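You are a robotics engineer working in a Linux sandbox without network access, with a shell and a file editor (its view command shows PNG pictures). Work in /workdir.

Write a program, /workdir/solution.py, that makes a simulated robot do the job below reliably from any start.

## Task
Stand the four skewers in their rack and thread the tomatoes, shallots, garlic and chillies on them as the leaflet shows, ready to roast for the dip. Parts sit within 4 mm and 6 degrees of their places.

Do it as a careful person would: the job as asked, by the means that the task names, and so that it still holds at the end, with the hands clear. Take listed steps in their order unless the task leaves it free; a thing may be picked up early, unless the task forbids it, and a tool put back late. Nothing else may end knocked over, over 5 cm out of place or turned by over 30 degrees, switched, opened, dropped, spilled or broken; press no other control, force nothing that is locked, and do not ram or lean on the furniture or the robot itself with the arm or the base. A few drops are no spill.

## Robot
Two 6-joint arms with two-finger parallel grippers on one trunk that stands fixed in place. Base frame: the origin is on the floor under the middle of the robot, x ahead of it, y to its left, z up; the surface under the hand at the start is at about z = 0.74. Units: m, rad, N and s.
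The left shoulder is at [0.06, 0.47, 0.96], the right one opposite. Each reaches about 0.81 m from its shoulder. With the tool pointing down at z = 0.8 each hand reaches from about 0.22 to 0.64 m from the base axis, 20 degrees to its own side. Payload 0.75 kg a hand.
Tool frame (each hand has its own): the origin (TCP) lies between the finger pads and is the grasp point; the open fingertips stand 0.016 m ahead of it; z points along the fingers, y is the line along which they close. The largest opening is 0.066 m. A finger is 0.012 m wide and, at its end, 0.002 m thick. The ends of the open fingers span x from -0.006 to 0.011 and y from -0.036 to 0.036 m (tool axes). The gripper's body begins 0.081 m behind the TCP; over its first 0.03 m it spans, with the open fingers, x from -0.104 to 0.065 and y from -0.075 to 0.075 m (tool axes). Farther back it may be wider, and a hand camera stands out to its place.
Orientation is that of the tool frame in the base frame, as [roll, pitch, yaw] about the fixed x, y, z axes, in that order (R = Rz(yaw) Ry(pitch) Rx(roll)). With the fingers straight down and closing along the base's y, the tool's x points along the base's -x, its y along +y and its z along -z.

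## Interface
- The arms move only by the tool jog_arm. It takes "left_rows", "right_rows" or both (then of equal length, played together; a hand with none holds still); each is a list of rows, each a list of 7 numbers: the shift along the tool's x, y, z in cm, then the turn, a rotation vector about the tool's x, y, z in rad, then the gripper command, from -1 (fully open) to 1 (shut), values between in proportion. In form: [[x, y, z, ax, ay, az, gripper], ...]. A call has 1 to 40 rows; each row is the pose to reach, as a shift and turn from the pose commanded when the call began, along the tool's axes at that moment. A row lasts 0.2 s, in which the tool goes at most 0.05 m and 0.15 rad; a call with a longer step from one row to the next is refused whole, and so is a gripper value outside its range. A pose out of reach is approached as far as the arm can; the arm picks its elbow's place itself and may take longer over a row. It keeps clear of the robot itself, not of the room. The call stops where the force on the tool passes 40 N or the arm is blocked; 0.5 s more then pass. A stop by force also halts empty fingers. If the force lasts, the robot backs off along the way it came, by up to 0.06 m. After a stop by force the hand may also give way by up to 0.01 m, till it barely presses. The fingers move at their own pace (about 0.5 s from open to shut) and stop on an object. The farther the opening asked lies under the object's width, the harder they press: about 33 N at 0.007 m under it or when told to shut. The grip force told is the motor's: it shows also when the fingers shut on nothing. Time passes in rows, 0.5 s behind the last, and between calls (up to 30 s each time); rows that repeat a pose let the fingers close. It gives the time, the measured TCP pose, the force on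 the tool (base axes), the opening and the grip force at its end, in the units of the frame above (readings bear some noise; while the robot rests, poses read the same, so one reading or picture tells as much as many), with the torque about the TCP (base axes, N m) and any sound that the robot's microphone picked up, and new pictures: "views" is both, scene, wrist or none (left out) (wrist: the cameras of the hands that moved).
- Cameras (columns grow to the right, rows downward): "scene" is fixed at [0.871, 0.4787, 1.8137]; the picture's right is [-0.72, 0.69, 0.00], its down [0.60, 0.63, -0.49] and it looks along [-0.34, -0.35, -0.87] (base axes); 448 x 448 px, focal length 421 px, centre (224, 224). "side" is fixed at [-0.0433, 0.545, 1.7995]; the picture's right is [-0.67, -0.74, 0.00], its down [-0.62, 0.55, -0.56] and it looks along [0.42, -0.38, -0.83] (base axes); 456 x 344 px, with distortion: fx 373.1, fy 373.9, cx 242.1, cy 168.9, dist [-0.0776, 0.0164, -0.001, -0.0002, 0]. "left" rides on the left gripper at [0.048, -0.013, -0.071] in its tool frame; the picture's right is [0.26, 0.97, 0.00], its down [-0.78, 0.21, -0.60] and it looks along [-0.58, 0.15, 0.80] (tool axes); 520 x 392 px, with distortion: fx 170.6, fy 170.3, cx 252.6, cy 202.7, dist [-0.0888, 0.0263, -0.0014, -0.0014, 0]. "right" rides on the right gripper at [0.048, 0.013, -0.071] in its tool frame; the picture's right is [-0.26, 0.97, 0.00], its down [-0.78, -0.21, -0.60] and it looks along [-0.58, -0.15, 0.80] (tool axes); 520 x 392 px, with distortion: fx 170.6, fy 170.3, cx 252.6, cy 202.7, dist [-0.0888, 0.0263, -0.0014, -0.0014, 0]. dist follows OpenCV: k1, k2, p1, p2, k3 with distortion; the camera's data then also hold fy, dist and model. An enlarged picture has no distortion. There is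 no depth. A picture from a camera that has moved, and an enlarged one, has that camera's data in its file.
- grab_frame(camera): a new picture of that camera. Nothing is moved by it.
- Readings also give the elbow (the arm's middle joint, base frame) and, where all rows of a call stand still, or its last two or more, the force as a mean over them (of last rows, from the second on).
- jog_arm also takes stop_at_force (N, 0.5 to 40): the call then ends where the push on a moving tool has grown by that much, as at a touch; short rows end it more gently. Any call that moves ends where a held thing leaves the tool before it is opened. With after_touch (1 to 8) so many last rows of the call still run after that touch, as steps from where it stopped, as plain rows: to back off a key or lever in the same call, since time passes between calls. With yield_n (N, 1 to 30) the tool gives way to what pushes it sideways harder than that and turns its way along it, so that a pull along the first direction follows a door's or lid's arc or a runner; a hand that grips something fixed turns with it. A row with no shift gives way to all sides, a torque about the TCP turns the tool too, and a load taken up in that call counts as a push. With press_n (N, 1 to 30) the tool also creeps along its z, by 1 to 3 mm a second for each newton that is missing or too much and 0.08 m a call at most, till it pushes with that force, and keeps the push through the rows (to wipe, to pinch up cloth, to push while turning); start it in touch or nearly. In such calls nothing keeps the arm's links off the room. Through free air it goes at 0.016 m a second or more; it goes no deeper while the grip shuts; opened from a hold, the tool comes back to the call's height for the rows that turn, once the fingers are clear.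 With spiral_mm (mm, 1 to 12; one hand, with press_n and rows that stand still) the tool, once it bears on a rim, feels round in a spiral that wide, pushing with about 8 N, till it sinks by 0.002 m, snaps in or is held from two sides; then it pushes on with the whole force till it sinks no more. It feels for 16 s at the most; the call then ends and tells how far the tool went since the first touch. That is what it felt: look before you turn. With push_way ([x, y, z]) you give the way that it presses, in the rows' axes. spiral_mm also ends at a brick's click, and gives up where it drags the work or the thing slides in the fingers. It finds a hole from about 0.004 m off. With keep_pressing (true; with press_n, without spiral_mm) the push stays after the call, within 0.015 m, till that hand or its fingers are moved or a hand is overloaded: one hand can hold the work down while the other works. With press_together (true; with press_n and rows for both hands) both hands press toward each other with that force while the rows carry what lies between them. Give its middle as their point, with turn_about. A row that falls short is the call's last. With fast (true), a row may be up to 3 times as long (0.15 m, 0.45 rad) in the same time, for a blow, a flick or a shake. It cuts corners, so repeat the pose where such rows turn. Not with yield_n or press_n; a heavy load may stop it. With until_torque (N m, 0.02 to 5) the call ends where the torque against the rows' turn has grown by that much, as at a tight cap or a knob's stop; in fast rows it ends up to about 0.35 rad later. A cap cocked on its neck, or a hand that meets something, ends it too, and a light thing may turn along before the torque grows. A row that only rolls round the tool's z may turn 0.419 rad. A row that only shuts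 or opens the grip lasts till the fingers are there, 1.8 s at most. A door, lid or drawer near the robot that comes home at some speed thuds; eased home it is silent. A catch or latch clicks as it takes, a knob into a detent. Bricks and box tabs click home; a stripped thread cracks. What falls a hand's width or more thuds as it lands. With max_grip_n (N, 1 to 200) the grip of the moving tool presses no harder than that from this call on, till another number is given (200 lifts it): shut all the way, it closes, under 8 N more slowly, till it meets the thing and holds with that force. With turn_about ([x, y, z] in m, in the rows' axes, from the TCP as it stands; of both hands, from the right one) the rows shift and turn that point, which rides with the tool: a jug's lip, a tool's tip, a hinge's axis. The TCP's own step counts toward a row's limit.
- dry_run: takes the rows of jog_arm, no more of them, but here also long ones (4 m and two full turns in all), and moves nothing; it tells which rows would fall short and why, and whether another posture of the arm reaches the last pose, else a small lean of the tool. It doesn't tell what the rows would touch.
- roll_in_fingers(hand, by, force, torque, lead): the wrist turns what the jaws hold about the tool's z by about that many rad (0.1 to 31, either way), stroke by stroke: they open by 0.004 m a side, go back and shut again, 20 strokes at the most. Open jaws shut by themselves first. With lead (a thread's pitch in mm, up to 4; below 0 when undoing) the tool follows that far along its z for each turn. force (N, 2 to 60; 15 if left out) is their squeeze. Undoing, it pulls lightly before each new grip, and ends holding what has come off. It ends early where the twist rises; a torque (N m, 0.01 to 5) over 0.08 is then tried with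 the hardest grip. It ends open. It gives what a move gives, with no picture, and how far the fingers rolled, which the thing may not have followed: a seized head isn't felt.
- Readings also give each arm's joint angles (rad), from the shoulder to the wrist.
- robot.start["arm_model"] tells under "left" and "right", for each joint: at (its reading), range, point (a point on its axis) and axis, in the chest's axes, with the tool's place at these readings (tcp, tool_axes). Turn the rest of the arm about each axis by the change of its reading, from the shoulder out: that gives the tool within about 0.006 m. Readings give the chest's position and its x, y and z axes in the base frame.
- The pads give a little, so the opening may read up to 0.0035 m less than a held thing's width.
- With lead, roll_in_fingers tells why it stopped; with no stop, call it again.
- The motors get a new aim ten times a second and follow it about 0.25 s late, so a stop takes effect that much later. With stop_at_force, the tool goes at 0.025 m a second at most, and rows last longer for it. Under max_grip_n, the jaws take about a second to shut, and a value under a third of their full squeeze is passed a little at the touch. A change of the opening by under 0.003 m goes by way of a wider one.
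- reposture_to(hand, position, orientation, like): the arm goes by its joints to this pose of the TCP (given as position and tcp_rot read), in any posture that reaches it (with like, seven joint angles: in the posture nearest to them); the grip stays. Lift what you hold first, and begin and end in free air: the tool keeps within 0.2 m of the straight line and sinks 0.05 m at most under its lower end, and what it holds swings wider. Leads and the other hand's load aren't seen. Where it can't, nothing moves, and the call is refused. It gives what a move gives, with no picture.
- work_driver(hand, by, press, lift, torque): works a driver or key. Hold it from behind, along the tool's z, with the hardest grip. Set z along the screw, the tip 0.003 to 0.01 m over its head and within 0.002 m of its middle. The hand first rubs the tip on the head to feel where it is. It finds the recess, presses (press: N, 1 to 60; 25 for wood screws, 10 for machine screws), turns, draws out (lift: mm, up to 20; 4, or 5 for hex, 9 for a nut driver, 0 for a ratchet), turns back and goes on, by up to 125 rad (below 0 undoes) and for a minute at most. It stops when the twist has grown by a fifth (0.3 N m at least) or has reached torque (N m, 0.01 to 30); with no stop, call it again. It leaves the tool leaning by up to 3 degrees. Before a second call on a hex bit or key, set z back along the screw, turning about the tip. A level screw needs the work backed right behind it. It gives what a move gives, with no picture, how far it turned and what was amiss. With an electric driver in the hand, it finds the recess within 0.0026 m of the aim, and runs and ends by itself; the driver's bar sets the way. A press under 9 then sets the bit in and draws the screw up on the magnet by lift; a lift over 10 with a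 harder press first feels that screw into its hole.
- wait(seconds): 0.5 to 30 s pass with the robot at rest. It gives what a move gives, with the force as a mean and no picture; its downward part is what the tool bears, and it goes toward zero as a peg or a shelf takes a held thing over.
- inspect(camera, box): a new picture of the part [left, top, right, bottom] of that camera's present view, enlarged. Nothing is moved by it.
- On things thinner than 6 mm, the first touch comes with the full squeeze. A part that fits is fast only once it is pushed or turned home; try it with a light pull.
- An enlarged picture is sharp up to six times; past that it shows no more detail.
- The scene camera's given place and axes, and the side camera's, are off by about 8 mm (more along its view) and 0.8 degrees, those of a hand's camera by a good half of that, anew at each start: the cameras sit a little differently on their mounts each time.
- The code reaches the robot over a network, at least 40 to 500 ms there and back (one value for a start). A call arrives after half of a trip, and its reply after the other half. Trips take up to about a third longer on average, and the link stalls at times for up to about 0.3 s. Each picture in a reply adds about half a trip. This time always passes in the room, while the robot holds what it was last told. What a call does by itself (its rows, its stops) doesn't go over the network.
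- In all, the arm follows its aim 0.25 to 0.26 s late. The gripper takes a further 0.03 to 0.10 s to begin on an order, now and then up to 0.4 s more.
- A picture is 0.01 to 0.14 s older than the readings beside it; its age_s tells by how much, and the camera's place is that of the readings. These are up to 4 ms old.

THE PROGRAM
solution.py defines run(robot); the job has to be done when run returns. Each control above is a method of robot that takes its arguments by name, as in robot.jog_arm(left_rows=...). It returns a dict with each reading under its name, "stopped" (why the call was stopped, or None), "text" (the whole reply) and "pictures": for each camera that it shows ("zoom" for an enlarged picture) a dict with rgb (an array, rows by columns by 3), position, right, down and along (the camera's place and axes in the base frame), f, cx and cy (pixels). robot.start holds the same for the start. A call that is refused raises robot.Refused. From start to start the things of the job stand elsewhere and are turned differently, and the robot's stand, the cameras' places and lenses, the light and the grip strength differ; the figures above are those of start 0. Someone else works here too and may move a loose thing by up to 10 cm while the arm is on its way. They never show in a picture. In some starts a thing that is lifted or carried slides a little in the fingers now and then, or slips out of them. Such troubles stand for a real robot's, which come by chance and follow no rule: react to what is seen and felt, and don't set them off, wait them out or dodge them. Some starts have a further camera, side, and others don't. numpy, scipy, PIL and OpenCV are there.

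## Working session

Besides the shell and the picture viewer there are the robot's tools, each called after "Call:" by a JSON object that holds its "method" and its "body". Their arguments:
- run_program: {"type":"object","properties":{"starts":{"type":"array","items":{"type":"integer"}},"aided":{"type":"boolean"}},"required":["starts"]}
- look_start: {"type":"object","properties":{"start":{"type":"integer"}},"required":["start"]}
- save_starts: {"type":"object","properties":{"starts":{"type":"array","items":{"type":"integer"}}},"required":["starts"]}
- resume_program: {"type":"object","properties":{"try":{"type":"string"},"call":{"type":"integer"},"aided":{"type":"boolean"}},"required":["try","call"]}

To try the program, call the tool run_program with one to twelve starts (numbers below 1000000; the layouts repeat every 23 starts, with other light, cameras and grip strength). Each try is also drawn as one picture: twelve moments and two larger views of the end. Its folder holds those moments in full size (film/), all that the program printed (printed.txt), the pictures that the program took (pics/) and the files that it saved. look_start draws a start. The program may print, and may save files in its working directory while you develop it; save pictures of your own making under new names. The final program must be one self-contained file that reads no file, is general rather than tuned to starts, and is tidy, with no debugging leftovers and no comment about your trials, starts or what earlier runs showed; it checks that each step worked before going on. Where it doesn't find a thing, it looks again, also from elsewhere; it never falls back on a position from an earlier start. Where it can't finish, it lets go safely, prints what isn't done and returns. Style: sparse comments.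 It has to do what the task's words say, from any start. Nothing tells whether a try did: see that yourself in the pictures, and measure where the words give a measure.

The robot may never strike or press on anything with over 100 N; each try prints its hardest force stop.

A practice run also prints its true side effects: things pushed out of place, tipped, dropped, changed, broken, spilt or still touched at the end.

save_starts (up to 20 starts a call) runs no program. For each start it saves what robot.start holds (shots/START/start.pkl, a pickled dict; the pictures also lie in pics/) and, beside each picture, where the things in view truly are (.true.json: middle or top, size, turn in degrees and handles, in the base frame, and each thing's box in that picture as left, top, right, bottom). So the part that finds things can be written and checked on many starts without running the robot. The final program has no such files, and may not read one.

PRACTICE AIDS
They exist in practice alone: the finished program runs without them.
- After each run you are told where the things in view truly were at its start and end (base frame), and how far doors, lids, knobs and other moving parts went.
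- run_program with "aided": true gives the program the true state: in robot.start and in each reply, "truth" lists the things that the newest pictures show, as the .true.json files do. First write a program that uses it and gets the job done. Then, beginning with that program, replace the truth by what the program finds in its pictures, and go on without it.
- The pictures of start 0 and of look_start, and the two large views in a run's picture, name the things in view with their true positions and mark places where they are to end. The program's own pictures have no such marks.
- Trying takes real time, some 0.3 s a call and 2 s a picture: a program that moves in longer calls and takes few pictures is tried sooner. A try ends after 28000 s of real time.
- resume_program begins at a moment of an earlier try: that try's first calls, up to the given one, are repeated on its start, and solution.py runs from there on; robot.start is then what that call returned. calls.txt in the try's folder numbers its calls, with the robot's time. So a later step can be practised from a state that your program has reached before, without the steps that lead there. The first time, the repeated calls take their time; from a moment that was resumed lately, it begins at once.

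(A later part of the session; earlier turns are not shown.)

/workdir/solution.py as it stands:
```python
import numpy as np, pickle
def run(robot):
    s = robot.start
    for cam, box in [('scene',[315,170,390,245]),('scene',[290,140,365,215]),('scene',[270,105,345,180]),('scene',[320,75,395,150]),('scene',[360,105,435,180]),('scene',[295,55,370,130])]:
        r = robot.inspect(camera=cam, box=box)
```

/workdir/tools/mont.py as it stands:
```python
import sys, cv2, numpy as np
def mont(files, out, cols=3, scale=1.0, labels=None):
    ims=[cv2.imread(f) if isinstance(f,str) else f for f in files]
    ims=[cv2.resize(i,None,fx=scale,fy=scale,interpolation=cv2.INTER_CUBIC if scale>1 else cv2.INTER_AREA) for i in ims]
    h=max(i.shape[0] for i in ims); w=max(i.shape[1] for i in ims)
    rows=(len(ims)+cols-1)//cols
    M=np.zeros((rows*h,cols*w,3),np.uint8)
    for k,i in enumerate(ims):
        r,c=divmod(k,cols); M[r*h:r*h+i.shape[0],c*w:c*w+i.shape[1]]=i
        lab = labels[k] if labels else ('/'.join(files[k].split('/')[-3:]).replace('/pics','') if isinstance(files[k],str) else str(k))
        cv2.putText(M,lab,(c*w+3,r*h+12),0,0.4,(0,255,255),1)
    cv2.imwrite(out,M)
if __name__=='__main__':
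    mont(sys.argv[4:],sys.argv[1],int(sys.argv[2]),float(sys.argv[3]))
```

View /workdir/tmp/a.png

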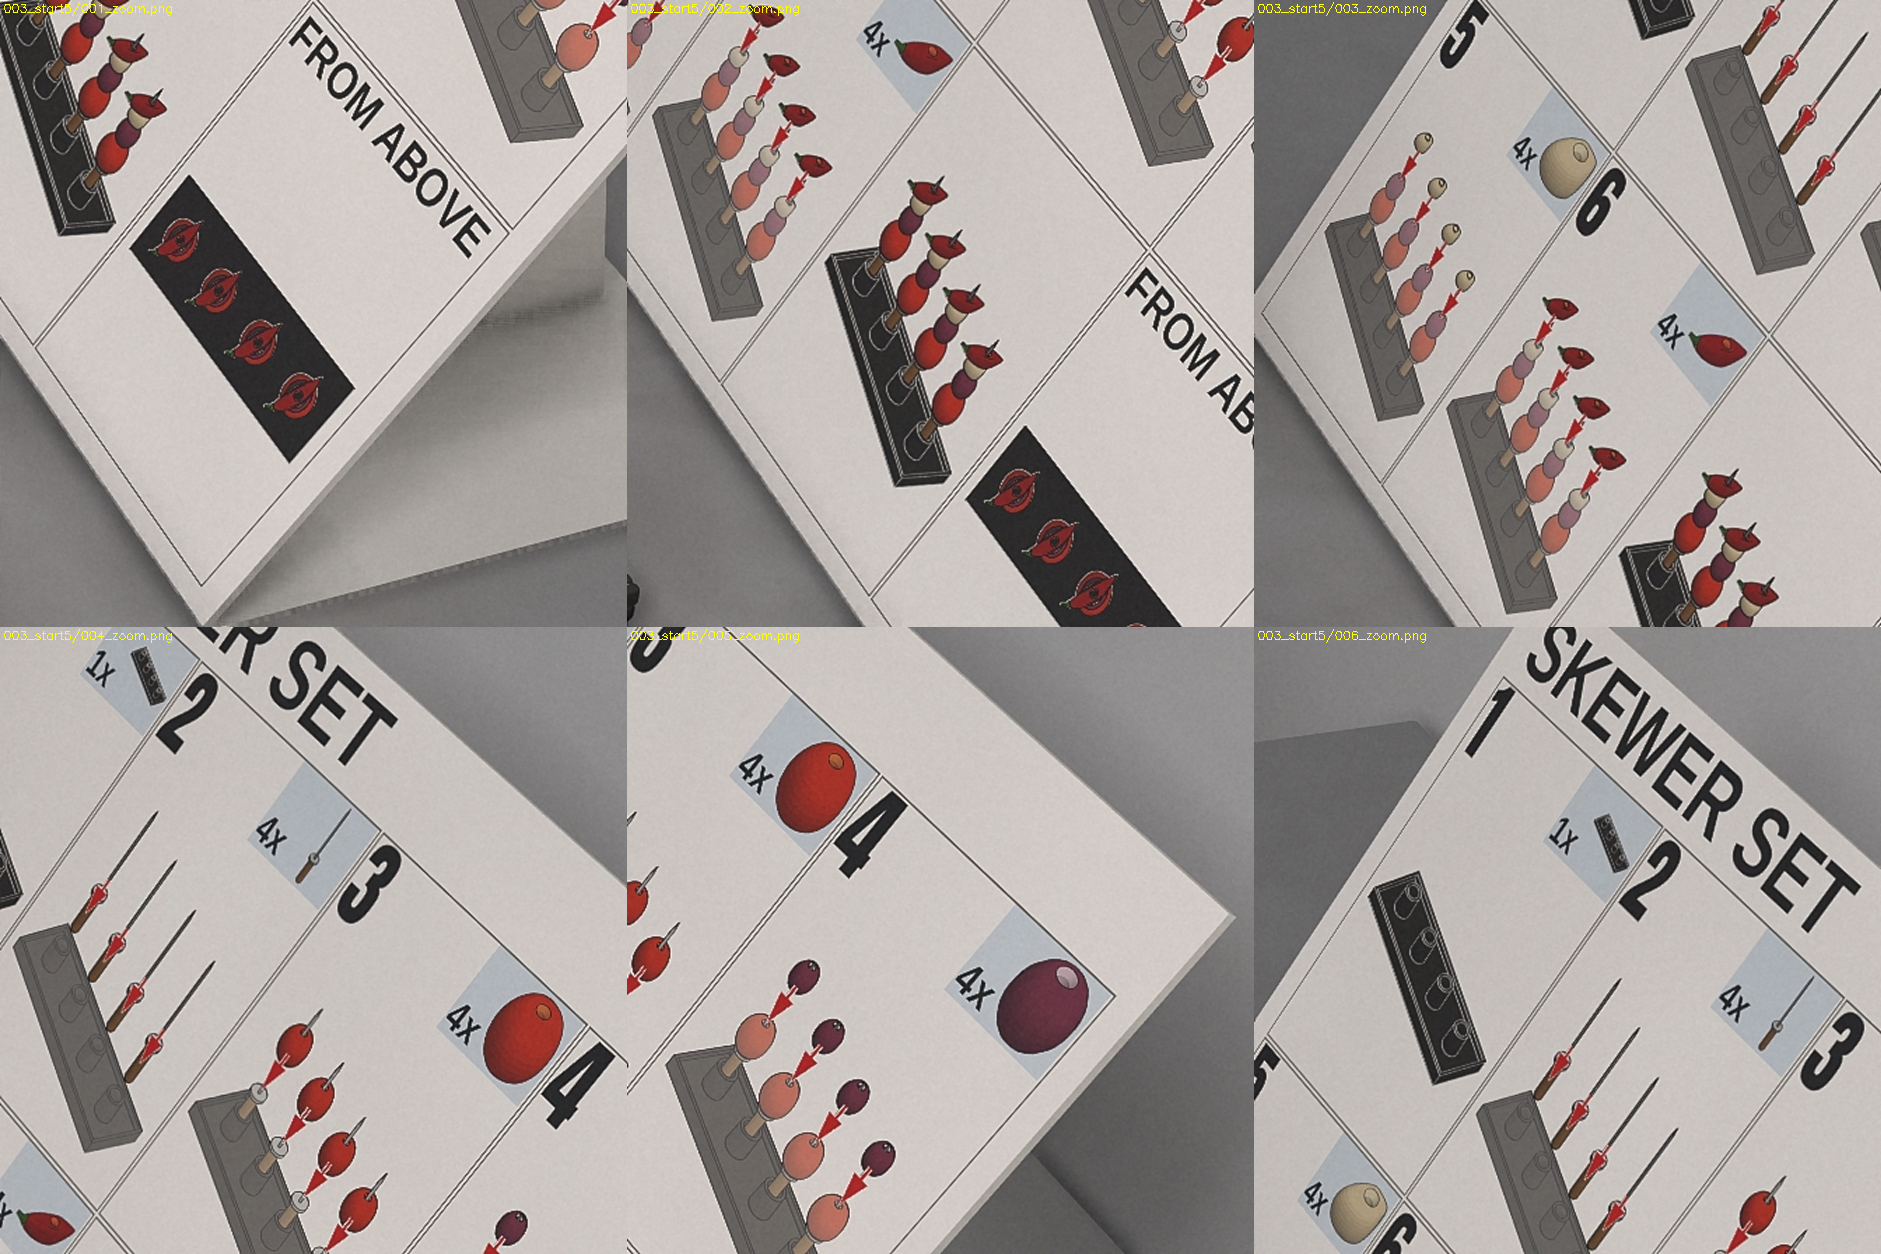

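```bash
cd /workdir; cat > tmp/rect.py << 'EOF'
import cv2,numpy as np,pickle
from scipy.spatial.transform import Rotation as Ro
im=cv2.imread('runs/003_start5/pics/001_zoom.png')
src=np.float32([[189,175],[355,388],[290,463],[129,246]])/1.4
W,H=1160,360
dst=np.float32([[0,0],[W,0],[W,H],[0,H]])+60
M=cv2.getPerspectiveTransform(src,dst)
cv2.imwrite('tmp/a.png',cv2.warpPerspective(im,M,(W+120,H+120),flags=cv2.INTER_CUBIC))
for s in range(20):
    st=pickle.load(open(f'shots/{s}/start.pkl','rb'))
    for h in ('left','right'):
        p=st['pictures'][h]; R=Ro.from_euler('xyz',st[h+'_tcp_rot']).as_matrix()
        print(s,h,np.round(R.T@(p['position']-np.array(st[h+'_position'])),4),np.round(R.T@p['along'],2),np.round(R.T@p['right'],2),p['f'],p['cx'],p['cy'],p['rgb'].shape,p.get('dist'))
    p=st['pictures']['side']; print('   side',p['position'],p['f'],p['rgb'].shape)
EOF
python3 tmp/rect.py
```

```text
0 left [ 0.048  -0.013  -0.0722] [-0.58  0.15  0.8 ] [0.26 0.97 0.  ] 170.6 252.6 202.7 (392, 520, 3) [-0.0888  0.0263 -0.0014 -0.0014  0.    ]
0 right [ 0.0489  0.0134 -0.0713] [-0.58 -0.15  0.8 ] [-0.26  0.97 -0.  ] 170.6 252.6 202.7 (392, 520, 3) [-0.0888  0.0263 -0.0014 -0.0014  0.    ]
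   side [-0.0433  0.545   1.7995] 373.1 (344, 456, 3)
1 left [ 0.0479 -0.0127 -0.0721] [-0.58  0.15  0.8 ] [0.26 0.97 0.  ] 170.6 252.6 202.7 (392, 520, 3) [-0.0888  0.0263 -0.0014 -0.0014  0.    ]
1 right [ 0.049   0.0121 -0.0717] [-0.58 -0.15  0.8 ] [-0.26  0.97  0.  ] 170.6 252.6 202.7 (392, 520, 3) [-0.0888  0.0263 -0.0014 -0.0014  0.    ]
   side [-0.1123  1.0765  1.7699] 438.3 (344, 456, 3)
2 left [ 0.048  -0.0129 -0.0718] [-0.58  0.15  0.8 ] [0.25 0.97 0.  ] 170.6 252.6 202.7 (392, 520, 3) [-0.0888  0.0263 -0.0014 -0.0014  0.    ]
2 right [ 0.0476  0.0121 -0.0715] [-0.58 -0.15  0.8 ] [-0.26  0.97  0.  ] 170.6 252.6 202.7 (392, 520, 3) [-0.0888  0.0263 -0.0014 -0.0014  0.    ]
   side [0.2616 0.6495 1.6592] 281.3 (344, 456, 3)
3 left [ 0.0478 -0.0127 -0.0726] [-0.58  0.15  0.8 ] [ 0.25  0.97 -0.  ] 170.6 252.6 202.7 (392, 520, 3) [-0.0888  0.0263 -0.0014 -0.0014  0.    ]
3 right [ 0.0472  0.0122 -0.0716] [-0.58 -0.15  0.8 ] [-0.26  0.97 -0.  ] 170.6 252.6 202.7 (392, 520, 3) [-0.0888  0.0263 -0.0014 -0.0014  0.    ]
   side [0.3389 0.8589 1.5324] 298.2 (344, 456, 3)
4 left [ 0.048  -0.0127 -0.0719] [-0.58  0.15  0.8 ] [ 0.26  0.97 -0.  ] 170.6 252.6 202.7 (392, 520, 3) [-0.0888  0.0263 -0.0014 -0.0014  0.    ]
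4 right [ 0.0477  0.012  -0.0712] [-0.58 -0.15  0.8 ] [-0.26  0.97 -0.  ] 170.6 252.6 202.7 (392, 520, 3) [-0.0888  0.0263 -0.0014 -0.0014  0.    ]
   side [ 0.6862 -0.6574  1.598 ] 298.0 (344, 456, 3)
5 left [ 0.0481 -0.0125 -0.0724] [-0.58  0.15  0.8 ] [ 0.25  0.97 -0.  ] 170.6 252.6 202.7 (392, 520, 3) [-0.0888  0.0263 -0.0014 -0.0014  0.    ]
5 right [ 0.0487  0.0138 -0.0715] [-0.58 -0.15  0.8 ] [-0.26  0.97 -0.  ] 170.6 252.6 202.7 (392, 520, 3) [-0.0888  0.0263 -0.0014 -0.0014  0.    ]
   side [ 0.9117 -0.5538  1.5286] 322.5 (344, 456, 3)
6 left [ 0.0482 -0.0127 -0.0716] [-0.58  0.15  0.8 ] [0.26 0.97 0.  ] 170.6 252.6 202.7 (392, 520, 3) [-0.0888  0.0263 -0.0014 -0.0014  0.    ]
6 right [ 0.0474  0.0122 -0.0713] [-0.58 -0.15  0.8 ] [-0.25  0.97 -0.  ] 170.6 252.6 202.7 (392, 520, 3) [-0.0888  0.0263 -0.0014 -0.0014  0.    ]
   side [0.8781 0.675  1.6132] 323.5 (344, 456, 3)
7 left [ 0.0481 -0.0128 -0.0718] [-0.58  0.15  0.8 ] [ 0.26  0.97 -0.  ] 170.6 252.6 202.7 (392, 520, 3) [-0.0888  0.0263 -0.0014 -0.0014  0.    ]
7 right [ 0.0485  0.0132 -0.0714] [-0.58 -0.15  0.8 ] [-0.26  0.97  0.  ] 170.6 252.6 202.7 (392, 520, 3) [-0.0888  0.0263 -0.0014 -0.0014  0.    ]
   side [-0.0618  0.7909  2.0036] 454.4 (344, 456, 3)
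8 left [ 0.0479 -0.0129 -0.0723] [-0.57  0.15  0.8 ] [ 0.26  0.97 -0.  ] 170.6 252.6 202.7 (392, 520, 3) [-0.0888  0.0263 -0.0014 -0.0014  0.    ]
8 right [ 0.0472  0.0125 -0.0717] [-0.58 -0.15  0.8 ] [-0.26  0.97  0.  ] 170.6 252.6 202.7 (392, 520, 3) [-0.0888  0.0263 -0.0014 -0.0014  0.    ]
   side [-0.2767 -0.77    1.7138] 454.4 (344, 456, 3)
9 left [ 0.0481 -0.0127 -0.0717] [-0.58  0.15  0.8 ] [0.26 0.97 0.  ] 170.6 252.6 202.7 (392, 520, 3) [-0.0888  0.0263 -0.0014 -0.0014  0.    ]
9 right [ 0.0482  0.0133 -0.0712] [-0.58 -0.15  0.8 ] [-0.26  0.97  0.  ] 170.6 252.6 202.7 (392, 520, 3) [-0.0888  0.0263 -0.0014 -0.0014  0.    ]
   side [ 0.2175 -0.7554  1.4867] 364.7 (344, 456, 3)
10 left [ 0.0479 -0.0126 -0.0724] [-0.58  0.15  0.8 ] [0.26 0.97 0.  ] 170.6 252.6 202.7 (392, 520, 3) [-0.0888  0.0263 -0.0014 -0.0014  0.    ]
10 right [ 0.0473  0.0118 -0.0714] [-0.58 -0.15  0.8 ] [-0.26  0.97  0.  ] 170.6 252.6 202.7 (392, 520, 3) [-0.0888  0.0263 -0.0014 -0.0014  0.    ]
   side [0.1734 0.8185 1.9279] 411.8 (344, 456, 3)
11 left [ 0.0481 -0.0128 -0.0723] [-0.58  0.15  0.8 ] [0.26 0.97 0.  ] 170.6 252.6 202.7 (392, 520, 3) [-0.0888  0.0263 -0.0014 -0.0014  0.    ]
11 right [ 0.0473  0.0126 -0.0716] [-0.58 -0.15  0.8 ] [-0.25  0.97  0.  ] 170.6 252.6 202.7 (392, 520, 3) [-0.0888  0.0263 -0.0014 -0.0014  0.    ]
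   side [ 0.6239 -0.5866  1.5912] 332.3 (344, 456, 3)
12 left [ 0.0479 -0.0127 -0.0724] [-0.58  0.15  0.8 ] [ 0.26  0.97 -0.  ] 170.6 252.6 202.7 (392, 520, 3) [-0.0888  0.0263 -0.0014 -0.0014  0.    ]
12 right [ 0.048   0.0118 -0.0715] [-0.58 -0.15  0.8 ] [-0.26  0.97  0.  ] 170.6 252.6 202.7 (392, 520, 3) [-0.0888  0.0263 -0.0014 -0.0014  0.    ]
   side [0.9096 0.6691 1.571 ] 310.1 (344, 456, 3)
13 left [ 0.0481 -0.0127 -0.0717] [-0.58  0.15  0.8 ] [0.26 0.97 0.  ] 170.6 252.6 202.7 (392, 520, 3) [-0.0888  0.0263 -0.0014 -0.0014  0.    ]
13 right [ 0.0466  0.0131 -0.0702] [-0.58 -0.15  0.8 ] [-0.25  0.97  0.  ] 170.6 252.6 202.7 (392, 520, 3) [-0.0888  0.0263 -0.0014 -0.0014  0.    ]
   side [0.8241 0.7821 1.4504] 323.0 (344, 456, 3)
14 left [ 0.0478 -0.0125 -0.0723] [-0.57  0.15  0.8 ] [ 0.26  0.97 -0.  ] 170.6 252.6 202.7 (392, 520, 3) [-0.0888  0.0263 -0.0014 -0.0014  0.    ]
14 right [ 0.047   0.0132 -0.0716] [-0.58 -0.15  0.8 ] [-0.26  0.97  0.  ] 170.6 252.6 202.7 (392, 520, 3) [-0.0888  0.0263 -0.0014 -0.0014  0.    ]
   side [ 0.9175 -0.4692  1.5807] 359.4 (344, 456, 3)
15 left [ 0.0485 -0.0129 -0.0715] [-0.58  0.15  0.8 ] [ 0.25  0.97 -0.  ] 170.6 252.6 202.7 (392, 520, 3) [-0.0888  0.0263 -0.0014 -0.0014  0.    ]
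15 right [ 0.0479  0.0132 -0.0716] [-0.58 -0.15  0.8 ] [-0.26  0.97 -0.  ] 170.6 252.6 202.7 (392, 520, 3) [-0.0888  0.0263 -0.0014 -0.0014  0.    ]
   side [ 0.904  -0.4467  1.7284] 353.9 (344, 456, 3)
16 left [ 0.0481 -0.0124 -0.0719] [-0.58  0.15  0.8 ] [ 0.26  0.97 -0.  ] 170.6 252.6 202.7 (392, 520, 3) [-0.0888  0.0263 -0.0014 -0.0014  0.    ]
16 right [ 0.0474  0.0132 -0.0713] [-0.58 -0.15  0.8 ] [-0.26  0.97 -0.  ] 170.6 252.6 202.7 (392, 520, 3) [-0.0888  0.0263 -0.0014 -0.0014  0.    ]
   side [0.7302 0.6514 1.6855] 295.1 (344, 456, 3)
17 left [ 0.0479 -0.0129 -0.0725] [-0.58  0.15  0.8 ] [0.26 0.97 0.  ] 170.6 252.6 202.7 (392, 520, 3) [-0.0888  0.0263 -0.0014 -0.0014  0.    ]
17 right [ 0.0487  0.0118 -0.0715] [-0.58 -0.15  0.8 ] [-0.26  0.97  0.  ] 170.6 252.6 202.7 (392, 520, 3) [-0.0888  0.0263 -0.0014 -0.0014  0.    ]
   side [0.7415 0.8434 1.5751] 318.4 (344, 456, 3)
18 left [ 0.0482 -0.0126 -0.0722] [-0.58  0.15  0.8 ] [0.26 0.97 0.  ] 170.6 252.6 202.7 (392, 520, 3) [-0.0888  0.0263 -0.0014 -0.0014  0.    ]
18 right [ 0.0486  0.0121 -0.0715] [-0.58 -0.15  0.8 ] [-0.25  0.97 -0.  ] 170.6 252.6 202.7 (392, 520, 3) [-0.0888  0.0263 -0.0014 -0.0014  0.    ]
   side [ 0.8287 -0.6146  1.5417] 302.5 (344, 456, 3)
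19 left [ 0.0473 -0.0124 -0.0709] [-0.58  0.15  0.8 ] [0.26 0.97 0.  ] 170.6 252.6 202.7 (392, 520, 3) [-0.0888  0.0263 -0.0014 -0.0014  0.    ]
19 right [ 0.0485  0.0134 -0.0714] [-0.58 -0.15  0.8 ] [-0.25  0.97  0.  ] 170.6 252.6 202.7 (392, 520, 3) [-0.0888  0.0263 -0.0014 -0.0014  0.    ]
   side [0.7755 0.748  1.5236] 322.2 (344, 456, 3)
```

View /workdir/tmp/a.png

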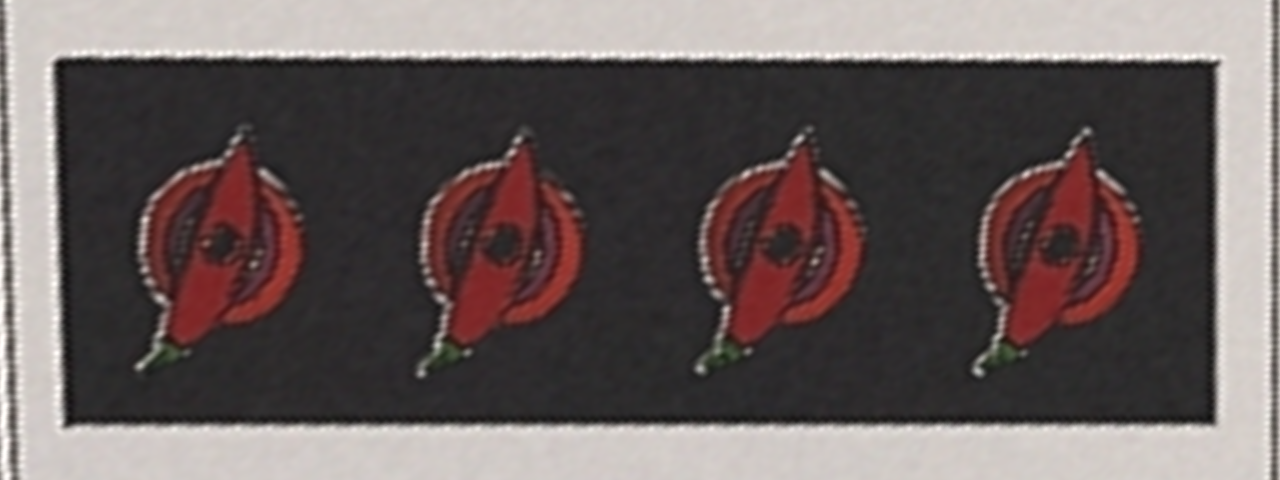

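```bash
cd /workdir; cat > tools/lib0.py << 'EOF'
import numpy as np, pickle, cv2, time
from scipy.spatial.transform import Rotation as Ro
np.set_printoptions(precision=4, suppress=True, linewidth=200)
def tool_R(az, tilt, roll=0.0):
    z=np.array([np.sin(tilt)*np.cos(az),np.sin(tilt)*np.sin(az),-np.cos(tilt)])
    y=np.array([-np.sin(az),np.cos(az),0]); x=np.cross(y,z)
    return np.c_[x,y,z]@Ro.from_rotvec([0,0,roll]).as_matrix()
D=np.radians
class Arm:
    def __init__(s, robot, hand):
        s.robot=robot; s.h=hand; s.read(robot.start); s.p=s.mp.copy(); s.R=s.mR.copy(); s.g=-1
    def read(s,r):
        s.mp=np.array(r[s.h+'_position']); s.mR=Ro.from_euler('xyz',r[s.h+'_tcp_rot']).as_matrix()
        s.F=np.array(r[s.h+'_contact_force']); s.w=r[s.h+'_grip_width']; s.q=np.array(r[s.h+'_joint angles']); s.r=r
    def move(s,p=None,R=None,g=None,step=0.03,hold=0,show=False,**kw):
        p=s.p if p is None else np.array(p,float); R=s.R if R is None else R; g=s.g if g is None else g
        d=s.R.T@(p-s.p); w=Ro.from_matrix(s.R.T@R).as_rotvec()
        n=max(1,int(np.ceil(max(np.linalg.norm(d)/step,np.linalg.norm(w)/0.12))))
        rows=[[*(d*100*k/n),*(w*k/n),g] for k in range(1,n+1)]
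        rows+= [rows[-1]]*hold
        r=s.robot.jog_arm(**{s.h+'_rows':[[float(v) for v in x] for x in rows]},**kw)
        s.p=p.copy(); s.R=R.copy(); s.g=g; s.read(r)
        if show: print(r['text'])
        print(s.h,'t=%.1f'%r['clock'],'cmd',s.p,'err mm',np.round((s.mp-s.p)*1000,1),'deg',np.round(np.degrees(Ro.from_matrix(s.mR@s.R.T).as_rotvec()),1),'F',s.F,'w',s.w,'q',s.q,r['stopped'])
        return r
def zoom_at(robot,cam,u,v,k,shape=(392,520)):
    w=shape[1]/k/2;h=shape[0]/k/2
    return robot.inspect(camera=cam,box=[int(u-w),int(v-h),int(u+w),int(v+h)])
EOF
cat > tmp/e1.py << 'EOF'
def run(robot):
    L=Arm(robot,'left'); Rr=Arm(robot,'right')
    t0=time.time()
    L.move(show=True)
    L.move([0.42,0.2,1.0],tool_R(D(-40),D(40)),show=True)
    Rr.move([0.42,-0.12,1.0],tool_R(D(60),D(45)),views='both',show=True)
    print(time.time()-t0)
    p=L.p.copy()
    for ax in range(3):
        for d in (1,2,3,4,6,8,7,6,5,4,2,0):
            q=p.copy(); q[ax]+=d/1000
            L.move(q)
    print(time.time()-t0)
    Rr.move([0.3,-0.35,1.0],tool_R(D(20),D(20)))
    L.move([0.55,0.0,0.92],tool_R(D(-30),D(50)),views='wrist',show=True)
    print(time.time()-t0)
    r=robot.grab_frame(camera='left'); print(r['text'])
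    print(time.time()-t0)
    r=robot.dry_run(left_rows=[[0,0,20,0,0,0,-1]]); print(r)
    L.move([0.65,0.0,0.92],tool_R(D(-30),D(70)),views='wrist',show=True)
    L.move([0.55,0.0,0.92],tool_R(D(-30),D(50)),views='wrist',show=True)
EOF
cat tools/lib0.py tmp/e1.py > solution.py
```

```text
(no output)
```

Call:
{"method": "run_program", "body": {"starts": [0], "aided": true}}

```text
start 0: the program ran to its end; ended at 46 s after 45 calls; force stops 0; side effects: none; picture: runs/004_start0/film.png
truly, at the start (base frame, m): skewer rack middle [0.518, 0.068, 0.756], turned 1.0 degrees; skewer middle [0.528, -0.174, 0.826], turned -93.0 degrees; skewer middle [0.526, -0.234, 0.826], turned -93.0 degrees; skewer middle [0.523, -0.294, 0.826], turned -93.0 degrees; skewer middle [0.52, -0.354, 0.826], turned -93.0 degrees; small tomato middle [0.356, 0.547, 0.756], turned 93.0 degrees; small tomato middle [0.615, 0.573, 0.756], turned -161.0 degrees; small tomato middle [0.583, 0.329, 0.761], turned 130.0 degrees; small tomato middle [0.472, 0.278, 0.761], turned -63.0 degrees; shallot middle [0.32, 0.465, 0.758], turned -168.0 degrees; shallot middle [0.337, 0.128, 0.753], turned 10.0 degrees; shallot middle [0.461, 0.433, 0.758], turned 179.0 degrees; shallot middle [0.308, 0.185, 0.753], turned -10.0 degrees; garlic clove middle [0.317, -0.044, 0.748], turned -136.0 degrees; garlic clove middle [0.669, 0.266, 0.748], turned -86.0 degrees; garlic clove middle [0.676, 0.403, 0.748], turned -43.0 degrees
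truly, at the end (base frame, m): skewer rack middle [0.518, 0.068, 0.756], turned 1.0 degrees; skewer middle [0.528, -0.174, 0.826], turned -93.0 degrees; skewer middle [0.526, -0.234, 0.826], turned -93.0 degrees; skewer middle [0.523, -0.294, 0.826], turned -93.0 degrees; skewer middle [0.52, -0.354, 0.826], turned -93.0 degrees; small tomato middle [0.356, 0.547, 0.756], turned 93.0 degrees; small tomato middle [0.615, 0.573, 0.756], turned -161.0 degrees; small tomato middle [0.583, 0.329, 0.761], turned 130.0 degrees; small tomato middle [0.472, 0.278, 0.761], turned -63.0 degrees; shallot middle [0.32, 0.465, 0.758], turned -168.0 degrees; shallot middle [0.337, 0.128, 0.753], turned 10.0 degrees; shallot middle [0.461, 0.433, 0.758], turned 179.0 degrees; shallot middle [0.308, 0.185, 0.753], turned -10.0 degrees; garlic clove middle [0.317, -0.044, 0.748], turned -136.0 degrees; garlic clove middle [0.669, 0.266, 0.748], turned -86.0 degrees; garlic clove middle [0.676, 0.403, 0.748], turned -43.0 degrees
op_z': [0.745, 0.772]}, {'name': 'shallot', 'centre': [0.308, 0.185, 0.753], 'size': [0.031, 0.028, 0.027], 'yaw': -10.0, 'tilt': 0, 'foot_top_z': [0.74, 0.767]}, {'name': 'garlic clove', 'centre': [0.317, -0.044, 0.748], 'size': [0.034, 0.02, 0.017], 'yaw': -136.0, 'tilt': 0, 'foot_top_z': [0.74, 0.757]}, {'name': 'garlic clove', 'centre': [0.669, 0.266, 0.748], 'size': [0.034, 0.02, 0.017], 'yaw': -86.0, 'tilt': 0, 'foot_top_z': [0.74, 0.757]}, {'name': 'garlic clove', 'centre': [0.676, 0.403, 0.748], 'size': [0.034, 0.02, 0.017], 'yaw': -43.0, 'tilt': 0, 'foot_top_z': [0.74, 0.757]}], 'pictures': {}}
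clock: 43.8
left_position: [0.6486, 0.0019, 0.9214]
left_tcp_rot: [-3.13, 1.211, 2.635]
left_contact_force: [-6.0, 6.5, 5.9]
left_moment: [0.14, -0.01, 0.25]
left_grip_width: 0.0661
left_finger_force: 0.0
left_joint angles: [0.723, 0.972, 0.0, 0.897, -1.223, 0.202, 1.293]
left_elbow: [0.2711, 0.284, 1.0799]
right_position: [0.2998, -0.3498, 0.9979]
right_tcp_rot: [3.126, 0.345, -2.794]
right_contact_force: [6.9, 4.8, 0.4]
right_moment: [0.13, -0.14, 0.01]
right_grip_width: 0.0661
right_finger_force: 0.0
right_joint angles: [0.489, -0.501, 0.0, 2.293, -0.038, 1.005, 0.152]
right_elbow: [-0.0211, -0.513, 1.2521]
left joints allow a turn about the tool's z of: [4.363, -1.745]
chest position: [-0.0, 0.0, 0.96]
chest axes: [[1.0, 0.0, 0.0], [0.0, 1.0, 0.0], [0.0, 0.0, 1.0]]
left t=43.8 cmd [0.65 0.   0.92] err mm [-1.4  1.9  1.4] deg [0.1 0.6 0.4] F [-6.   6.5  5.9] w 0.0661 q [ 0.723  0.972  0.     0.897 -1.223  0.202  1.293] None
clock: 45.4
left_position: [0.5511, 0.0002, 0.9002]
left_tcp_rot: [3.133, 0.853, 2.613]
left_contact_force: [9.4, -10.5, -3.9]
left_moment: [-0.11, -0.14, -0.08]
left_grip_width: 0.0661
left_finger_force: 0.1
left_joint angles: [0.833, 0.775, 0.0, 1.138, -0.55, 0.461, 0.703]
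left_elbow: [0.2301, 0.2829, 1.133]
right_position: [0.2996, -0.35, 0.9977]
right_tcp_rot: [3.126, 0.345, -2.794]
right_contact_force: [6.2, 3.9, 0.6]
right_moment: [0.1, -0.15, -0.01]
right_grip_width: 0.0661
right_finger_force: 0.0
right_joint angles: [0.489, -0.503, 0.0, 2.295, -0.038, 1.005, 0.152]
right_elbow: [-0.0211, -0.513, 1.2521]
left joints allow a turn about the tool's z of: [3.665, -2.269]
chest position: [-0.0, 0.0, 0.96]
chest axes: [[1.0, 0.0, 0.0], [0.0, 1.0, 0.0], [0.0, 0.0, 1.0]]
left t=45.4 cmd [0.55 0.   0.92] err mm [  1.1   0.2 -19.8] deg [0.8 0.8 0.1] F [  9.4 -10.5  -3.9] w 0.0661 q [ 0.833  0.775  0.     1.138 -0.55   0.461  0.703] None
```

```bash
cd /workdir; grep -E '^(left|right) t=|^[0-9.]+$' runs/004_start0/printed.txt | cut -c1-190; grep -o "^{'stopped.\{600\}" runs/004_start0/printed.txt; ls runs/004_start0/pics/*.png; head -5 runs/004_start0/calls.txt | cut -c1-300;  python3 tools/mont.py tmp/a.png 3 1.2 $(ls runs/004_start0/pics/*.png | grep -v /000_)
```

```text
left t=0.8 cmd [0.3293 0.1304 1.0039] err mm [-0.2  0.6  0. ] deg [ 0.1  0.1 -0. ] F [-4.1  5.4 -3.6] w 0.0661 q [ 0.901  0.271  0.     1.4   -0.002  1.489  0.899] None
left t=3.3 cmd [0.42 0.2  1.  ] err mm [-0.3 -2.1 -8.1] deg [ 0.7  1.2 -0.2] F [ 7.9 -5.6  0.3] w 0.0661 q [ 0.625 -0.035  0.     1.995  0.106  0.513 -0.148] None
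right t=6.1 cmd [ 0.42 -0.12  1.  ] err mm [-2.   1.6  7.4] deg [ 0.4 -0.4  0.6] F [1.6 1.2 4.6] w 0.0661 q [ 0.67   0.091  0.     1.841  0.564  0.524 -0.782] None
5.271311283111572
left t=7.1 cmd [0.421 0.2   1.   ] err mm [-1.3 -0.9 -8.2] deg [ 0.4  1.3 -0.1] F [ 4.4 -4.1 -3.5] w 0.0661 q [ 0.621 -0.037  0.     1.998  0.115  0.51  -0.157] None
left t=8.0 cmd [0.422 0.2   1.   ] err mm [-2.  -0.7 -8. ] deg [ 0.3  1.3 -0.1] F [ 0.7 -2.4 -3.1] w 0.0661 q [ 0.62  -0.037  0.     1.998  0.117  0.51  -0.159] None
left t=8.8 cmd [0.423 0.2   1.   ] err mm [-2.7 -0.5 -7.7] deg [0.4 1.3 0. ] F [-1.8 -0.4 -5.2] w 0.0661 q [ 0.618 -0.037  0.     1.998  0.117  0.51  -0.161] None
left t=9.7 cmd [0.424 0.2   1.   ] err mm [-2.7  0.6 -7.2] deg [ 0.3  1.1 -0.1] F [-2.6 -0.7 -3.7] w 0.0661 q [ 0.614 -0.037  0.     1.997  0.122  0.51  -0.169] None
left t=10.5 cmd [0.426 0.2   1.   ] err mm [-2.3  0.1 -4. ] deg [ 0.   0.8 -0.1] F [-4.4  2.1 -4. ] w 0.0661 q [ 0.611 -0.038  0.     1.99   0.126  0.51  -0.175] None
left t=11.4 cmd [0.428 0.2   1.   ] err mm [-3.2  1.2 -3.5] deg [0.1 0.7 0. ] F [-4.9  1.1 -4.3] w 0.0661 q [ 0.606 -0.038  0.     1.988  0.133  0.51  -0.183] None
left t=12.2 cmd [0.427 0.2   1.   ] err mm [-2.   1.2 -3.2] deg [-0.   0.7 -0.1] F [-3.4  1.5 -3.4] w 0.0661 q [ 0.606 -0.038  0.     1.988  0.133  0.51  -0.185] None
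left t=13.1 cmd [0.426 0.2   1.   ] err mm [-0.8  1.3 -3. ] deg [0.  0.6 0. ] F [-0.4  1.1 -2.3] w 0.0661 q [ 0.606 -0.038  0.     1.988  0.131  0.51  -0.182] None
left t=14.0 cmd [0.425 0.2   1.   ] err mm [ 0.4  1.4 -3. ] deg [0.  0.6 0.1] F [ 2.  -0.5 -2.4] w 0.0661 q [ 0.606 -0.038  0.     1.988  0.129  0.51  -0.178] None
left t=14.8 cmd [0.424 0.2   1.   ] err mm [ 1.3  1.4 -3. ] deg [0.  0.6 0.1] F [ 2.1  0.1 -1.3] w 0.0661 q [ 0.606 -0.038  0.     1.988  0.127  0.51  -0.178] None
left t=15.7 cmd [0.422 0.2   1.   ] err mm [ 2.1  0.  -3.2] deg [0.  0.8 0.1] F [ 4.9 -3.7  0.3] w 0.0661 q [ 0.613 -0.038  0.     1.988  0.12   0.51  -0.166] None
left t=16.5 cmd [0.42 0.2  1.  ] err mm [ 2.3 -1.1 -4.5] deg [0.2 0.9 0.1] F [ 7.  -3.7  0.4] w 0.0661 q [ 0.618 -0.038  0.     1.99   0.115  0.51  -0.157] None
left t=17.4 cmd [0.42  0.201 1.   ] err mm [ 1.4 -1.8 -5.3] deg [ 0.2  1.  -0. ] F [ 6.3 -5.8  0.6] w 0.0661 q [ 0.618 -0.038  0.     1.993  0.115  0.51  -0.159] None
left t=18.2 cmd [0.42  0.202 1.   ] err mm [ 0.9 -2.5 -5.9] deg [ 0.3  1.1 -0.1] F [ 6.5 -5.2  0.1] w 0.0661 q [ 0.618 -0.038  0.     1.995  0.119  0.51  -0.162] None
left t=19.1 cmd [0.42  0.203 1.   ] err mm [ 0.6 -1.9 -6.1] deg [ 0.3  1.1 -0.1] F [ 7.8 -7.2 -0.6] w 0.0661 q [ 0.614 -0.042  0.     1.998  0.122  0.51  -0.169] None
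left t=20.0 cmd [0.42  0.204 1.   ] err mm [ 0.1 -1.3 -6.7] deg [ 0.3  1.1 -0.1] F [ 7.2 -6.  -1.1] w 0.0661 q [ 0.611 -0.045  0.     2.004  0.127  0.51  -0.176] None
left t=20.8 cmd [0.42  0.206 1.   ] err mm [ 0.2 -1.  -7.2] deg [ 0.4  1.2 -0.1] F [ 7.9 -6.1  0.3] w 0.0661 q [ 0.604 -0.049  0.     2.011  0.136  0.51  -0.188] None
left t=21.6 cmd [0.42  0.208 1.   ] err mm [ 0.5 -1.7 -6.5] deg [ 0.3  1.2 -0.1] F [ 7.2 -6.  -0.8] w 0.0661 q [ 0.6   -0.051  0.     2.011  0.141  0.51  -0.194] None
left t=22.5 cmd [0.42  0.207 1.   ] err mm [ 0.5 -0.6 -6.5] deg [ 0.3  1.2 -0.1] F [ 7.3 -5.1 -0.2] w 0.0661 q [ 0.6   -0.052  0.     2.011  0.141  0.51  -0.194] None
left t=23.4 cmd [0.42  0.206 1.   ] err mm [ 0.5  0.7 -6.6] deg [0.3 1.2 0. ] F [ 4.6 -2.1 -1.9] w 0.0661 q [ 0.602 -0.052  0.     2.012  0.136  0.51  -0.187] None
left t=24.2 cmd [0.42  0.205 1.   ] err mm [ 0.   0.9 -6.5] deg [0.3 1.1 0.1] F [ 3.3 -1.5 -1.8] w 0.0661 q [ 0.604 -0.052  0.     2.012  0.133  0.51  -0.183] None
left t=25.1 cmd [0.42  0.204 1.   ] err mm [-0.1  1.7 -6.3] deg [0.3 1.1 0.1] F [ 1.   1.6 -2.4] w 0.0661 q [ 0.606 -0.052  0.     2.011  0.131  0.51  -0.182] None
left t=25.9 cmd [0.42  0.202 1.   ] err mm [-1.4  2.  -6.2] deg [0.3 1.1 0.1] F [ 0.3  0.  -3.5] w 0.0661 q [ 0.613 -0.052  0.     2.011  0.122  0.51  -0.168] None
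left t=26.8 cmd [0.42 0.2  1.  ] err mm [-2.2  2.6 -5.7] deg [0.3 1.1 0.1] F [-2.2  3.2 -3.6] w 0.0661 q [ 0.616 -0.052  0.     2.011  0.117  0.51  -0.159] None
left t=27.6 cmd [0.42  0.2   1.001] err mm [-1.5  1.9 -5.4] deg [0.2 0.9 0.1] F [-2.3  1.3 -4.6] w 0.0661 q [ 0.616 -0.052  0.     2.005  0.117  0.51  -0.159] None
left t=28.5 cmd [0.42  0.2   1.002] err mm [-1.7  1.6 -6.1] deg [0.2 1.  0.1] F [-1.3  2.6 -4.2] w 0.0661 q [ 0.618 -0.052  0.     2.005  0.113  0.513 -0.155] None
left t=29.3 cmd [0.42  0.2   1.003] err mm [-1.4  1.6 -6.1] deg [0.2 1.  0.1] F [-2.7  1.3 -4.7] w 0.0661 q [ 0.618 -0.052  0.     2.002  0.113  0.517 -0.155] None
left t=30.2 cmd [0.42  0.2   1.004] err mm [-1.4  1.2 -6.4] deg [0.2 1.  0.1] F [-1.9  1.1 -3.9] w 0.0661 q [ 0.618 -0.054  0.     1.998  0.113  0.52  -0.155] None
left t=31.0 cmd [0.42  0.2   1.006] err mm [-1.8  1.4 -8.3] deg [ 0.3  1.1 -0. ] F [-1.1  1.  -5.1] w 0.0661 q [ 0.618 -0.054  0.     1.997  0.113  0.525 -0.155] None
left t=31.9 cmd [0.42  0.2   1.008] err mm [-1.3  1.1 -8. ] deg [ 0.3  1.1 -0. ] F [-0.5  1.3 -5. ] w 0.0661 q [ 0.618 -0.054  0.     1.99   0.11   0.532 -0.152] None
left t=32.7 cmd [0.42  0.2   1.007] err mm [-1.2  1.  -6.7] deg [ 0.3  1.1 -0. ] F [ 0.4 -0.3 -2.8] w 0.0661 q [ 0.618 -0.054  0.     1.99   0.11   0.532 -0.152] None
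left t=33.6 cmd [0.42  0.2   1.006] err mm [-1.2  0.8 -5.4] deg [ 0.3  1.1 -0. ] F [ 0.8 -1.  -1.7] w 0.0661 q [ 0.618 -0.054  0.     1.99   0.11   0.532 -0.152] None
left t=34.4 cmd [0.42  0.2   1.005] err mm [-1.1  0.7 -4.3] deg [0.3 1.1 0. ] F [ 1.6 -1.6 -0.3] w 0.0661 q [ 0.618 -0.054  0.     1.99   0.11   0.532 -0.152] None
left t=35.3 cmd [0.42  0.2   1.004] err mm [-0.7  0.5 -3. ] deg [ 0.2  1.  -0. ] F [ 2.9 -2.4  0.2] w 0.0661 q [ 0.618 -0.054  0.     1.99   0.11   0.529 -0.152] None
left t=36.1 cmd [0.42  0.2   1.002] err mm [ 0.3 -0.1  0. ] deg [-0.1  0.6  0.1] F [ 3.  -1.8  2.2] w 0.0661 q [ 0.618 -0.054  0.     1.99   0.112  0.522 -0.152] None
left t=37.0 cmd [0.42 0.2  1.  ] err mm [ 0.6 -0.4  2.3] deg [-0.2  0.4 -0. ] F [ 3.6 -2.6  2.5] w 0.0661 q [ 0.618 -0.054  0.     1.99   0.113  0.518 -0.154] None
30.234163761138916
right t=39.5 cmd [ 0.3  -0.35  1.  ] err mm [ 0.9  2.1 -1.2] deg [0.9 0.2 0.5] F [7.1 5.1 1.4] w 0.0661 q [ 0.492 -0.497  0.     2.29  -0.037  1.002  0.152] None
left t=41.9 cmd [0.55 0.   0.92] err mm [0.1 2.9 2. ] deg [-0.3  0.1 -0.1] F [-7.8  9.5  0.8] w 0.0661 q [ 0.827  0.73   0.     1.161 -0.534  0.459  0.689] None
34.40745449066162
35.10927414894104
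left t=43.8 cmd [0.65 0.   0.92] err mm [-1.4  1.9  1.4] deg [0.1 0.6 0.4] F [-6.   6.5  5.9] w 0.0661 q [ 0.723  0.972  0.     0.897 -1.223  0.202  1.293] None
left t=45.4 cmd [0.55 0.   0.92] err mm [  1.1   0.2 -19.8] deg [0.8 0.8 0.1] F [  9.4 -10.5  -3.9] w 0.0661 q [ 0.833  0.775  0.     1.138 -0.55   0.461  0.703] None
{'stopped': None, 'text': 'left hand would fall short: row 1 (row 1: joint 2 at its end (1 is at the shoulder); short by 0.105 m and 0.0 rad; no clear posture reaches the last pose from here)', 'left hand would fall short': 'row 1 (row 1: joint 2 at its end (1 is at the shoulder); short by 0.105 m and 0.0 rad; no clear posture reaches the last pose from here)', 'truth': [{'name': 'skewer rack', 'centre': [0.518, 0.068, 0.756], 'size': [0.29, 0.09, 0.032], 'yaw': 1.0, 'tilt': 0, 'foot_top_z': [0.74, 0.772]}, {'name': 'skewer', 'centre': [0.528, -0.174, 0.826], 'size': [0.024, 0.024, 0.162], 'yaw': -93.0
runs/004_start0/pics/000_left.png
runs/004_start0/pics/000_right.png
runs/004_start0/pics/000_scene.png
runs/004_start0/pics/000_side.png
runs/004_start0/pics/003_right.png
runs/004_start0/pics/003_scene.png
runs/004_start0/pics/047_left.png
runs/004_start0/pics/048_left.png
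runs/004_start0/pics/051_left.png
runs/004_start0/pics/052_left.png
1 0.8 s jog_arm
2 3.3 s jog_arm
3 6.1 s jog_arm
4 7.1 s jog_arm
5 8.0 s jog_arm
```

View /workdir/tmp/a.png

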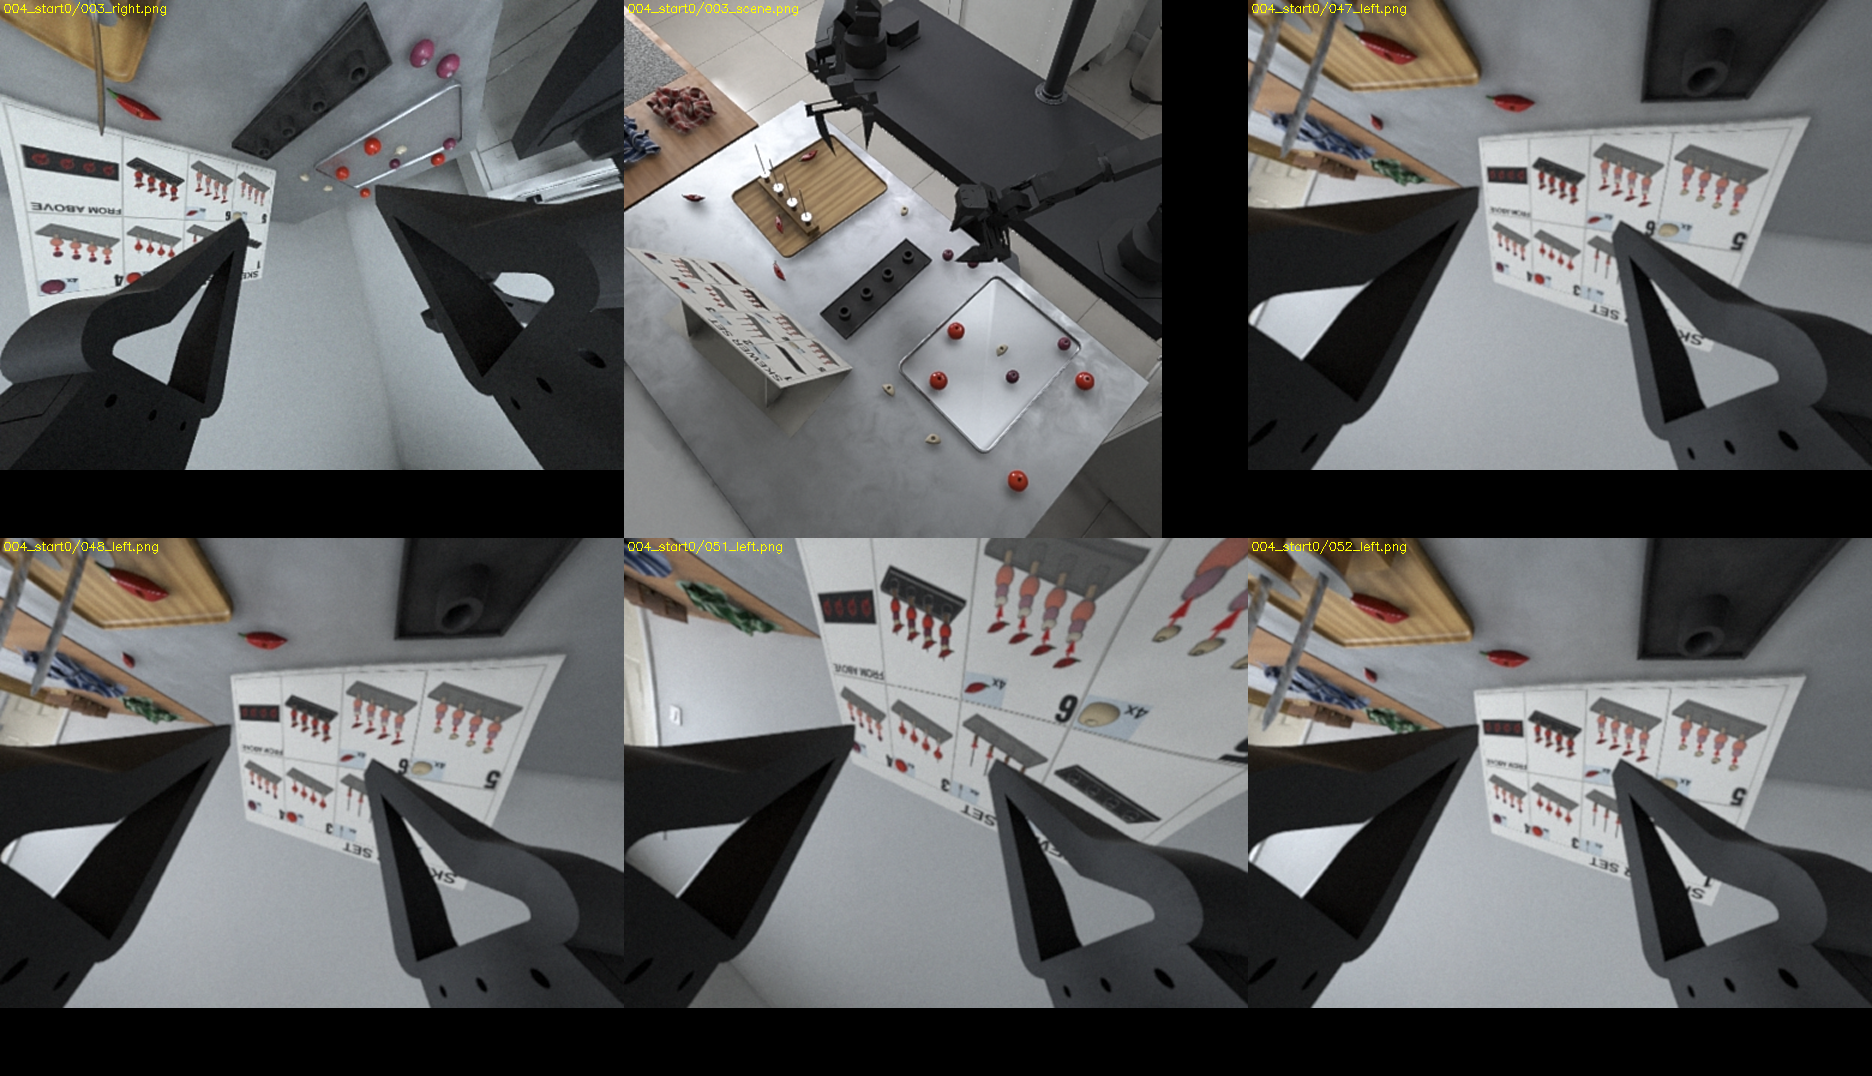

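```bash
cd /workdir; cat >> tools/lib0.py << 'EOF'
def project(pic,P):
    d=np.asarray(P,float)-pic['position']
    x=d@pic['right']/(d@pic['along']); y=d@pic['down']/(d@pic['along'])
    if 'dist' in pic:
        k1,k2,p1,p2,k3=pic['dist']; r2=x*x+y*y; s=1+k1*r2+k2*r2*r2+k3*r2**3
        x,y=x*s+2*p1*x*y+p2*(r2+2*x*x), y*s+p1*(r2+2*y*y)+2*p2*x*y
    return np.stack([pic['cx']+pic['f']*x,pic['cy']+pic.get('fy',pic['f'])*y],-1)
def truth(r,name):
    return [t for t in r['truth'] if t['name']==name]
EOF
cat > tmp/e2.py << 'EOF'
def run(robot):
    L=Arm(robot,'left'); Rr=Arm(robot,'right')
    L.move([0.3,0.45,1.05],tool_R(D(0),D(0)))
    Rr.move([0.5,-0.12,1.05],tool_R(D(30),D(45)))
    r=Rr.move([0.68,-0.08,0.90],tool_R(D(10),D(55),np.pi*0),views='both')
    for u,v in [(130,100),(200,100),(270,100),(340,100),(410,100),(270,180),(340,180)]:
        zoom_at(robot,'right',u,v,4)
    Rr.move([0.5,-0.12,1.05],tool_R(D(30),D(45)))
    Rr.move([0.4,-0.1,1.0],tool_R(D(0),D(0)))
    r=L.move([0.42,0.15,1.05],tool_R(D(-90),D(55)),views='both')
    u,v=project(r['pictures']['left'],Rr.mp+[0,0,0.06])
    zoom_at(robot,'left',u,v,2)
    Rr.move(g=1,hold=3)
    zoom_at(robot,'left',u,v,2)
    Rr.move([0.4,-0.1,1.0],tool_R(D(90),D(0)))
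    zoom_at(robot,'left',u,v,2)
    Rr.move([0.3,-0.4,1.05],tool_R(D(0),D(0)),g=-1)
    L.move([0.413,0.066,0.9],tool_R(D(0),D(0)),views='both')
    L.move([0.413,0.066,0.80],views='both')
    L.move([0.413,0.066,0.775],views='both')
    L.move(g=1,hold=4,views='both',show=True)
    L.move([0.383,0.066,0.775],step=0.005,stop_at_force=30,views='both',show=True)
EOF
cat tools/lib0.py tmp/e2.py > solution.py
```

```text
(no output)
```

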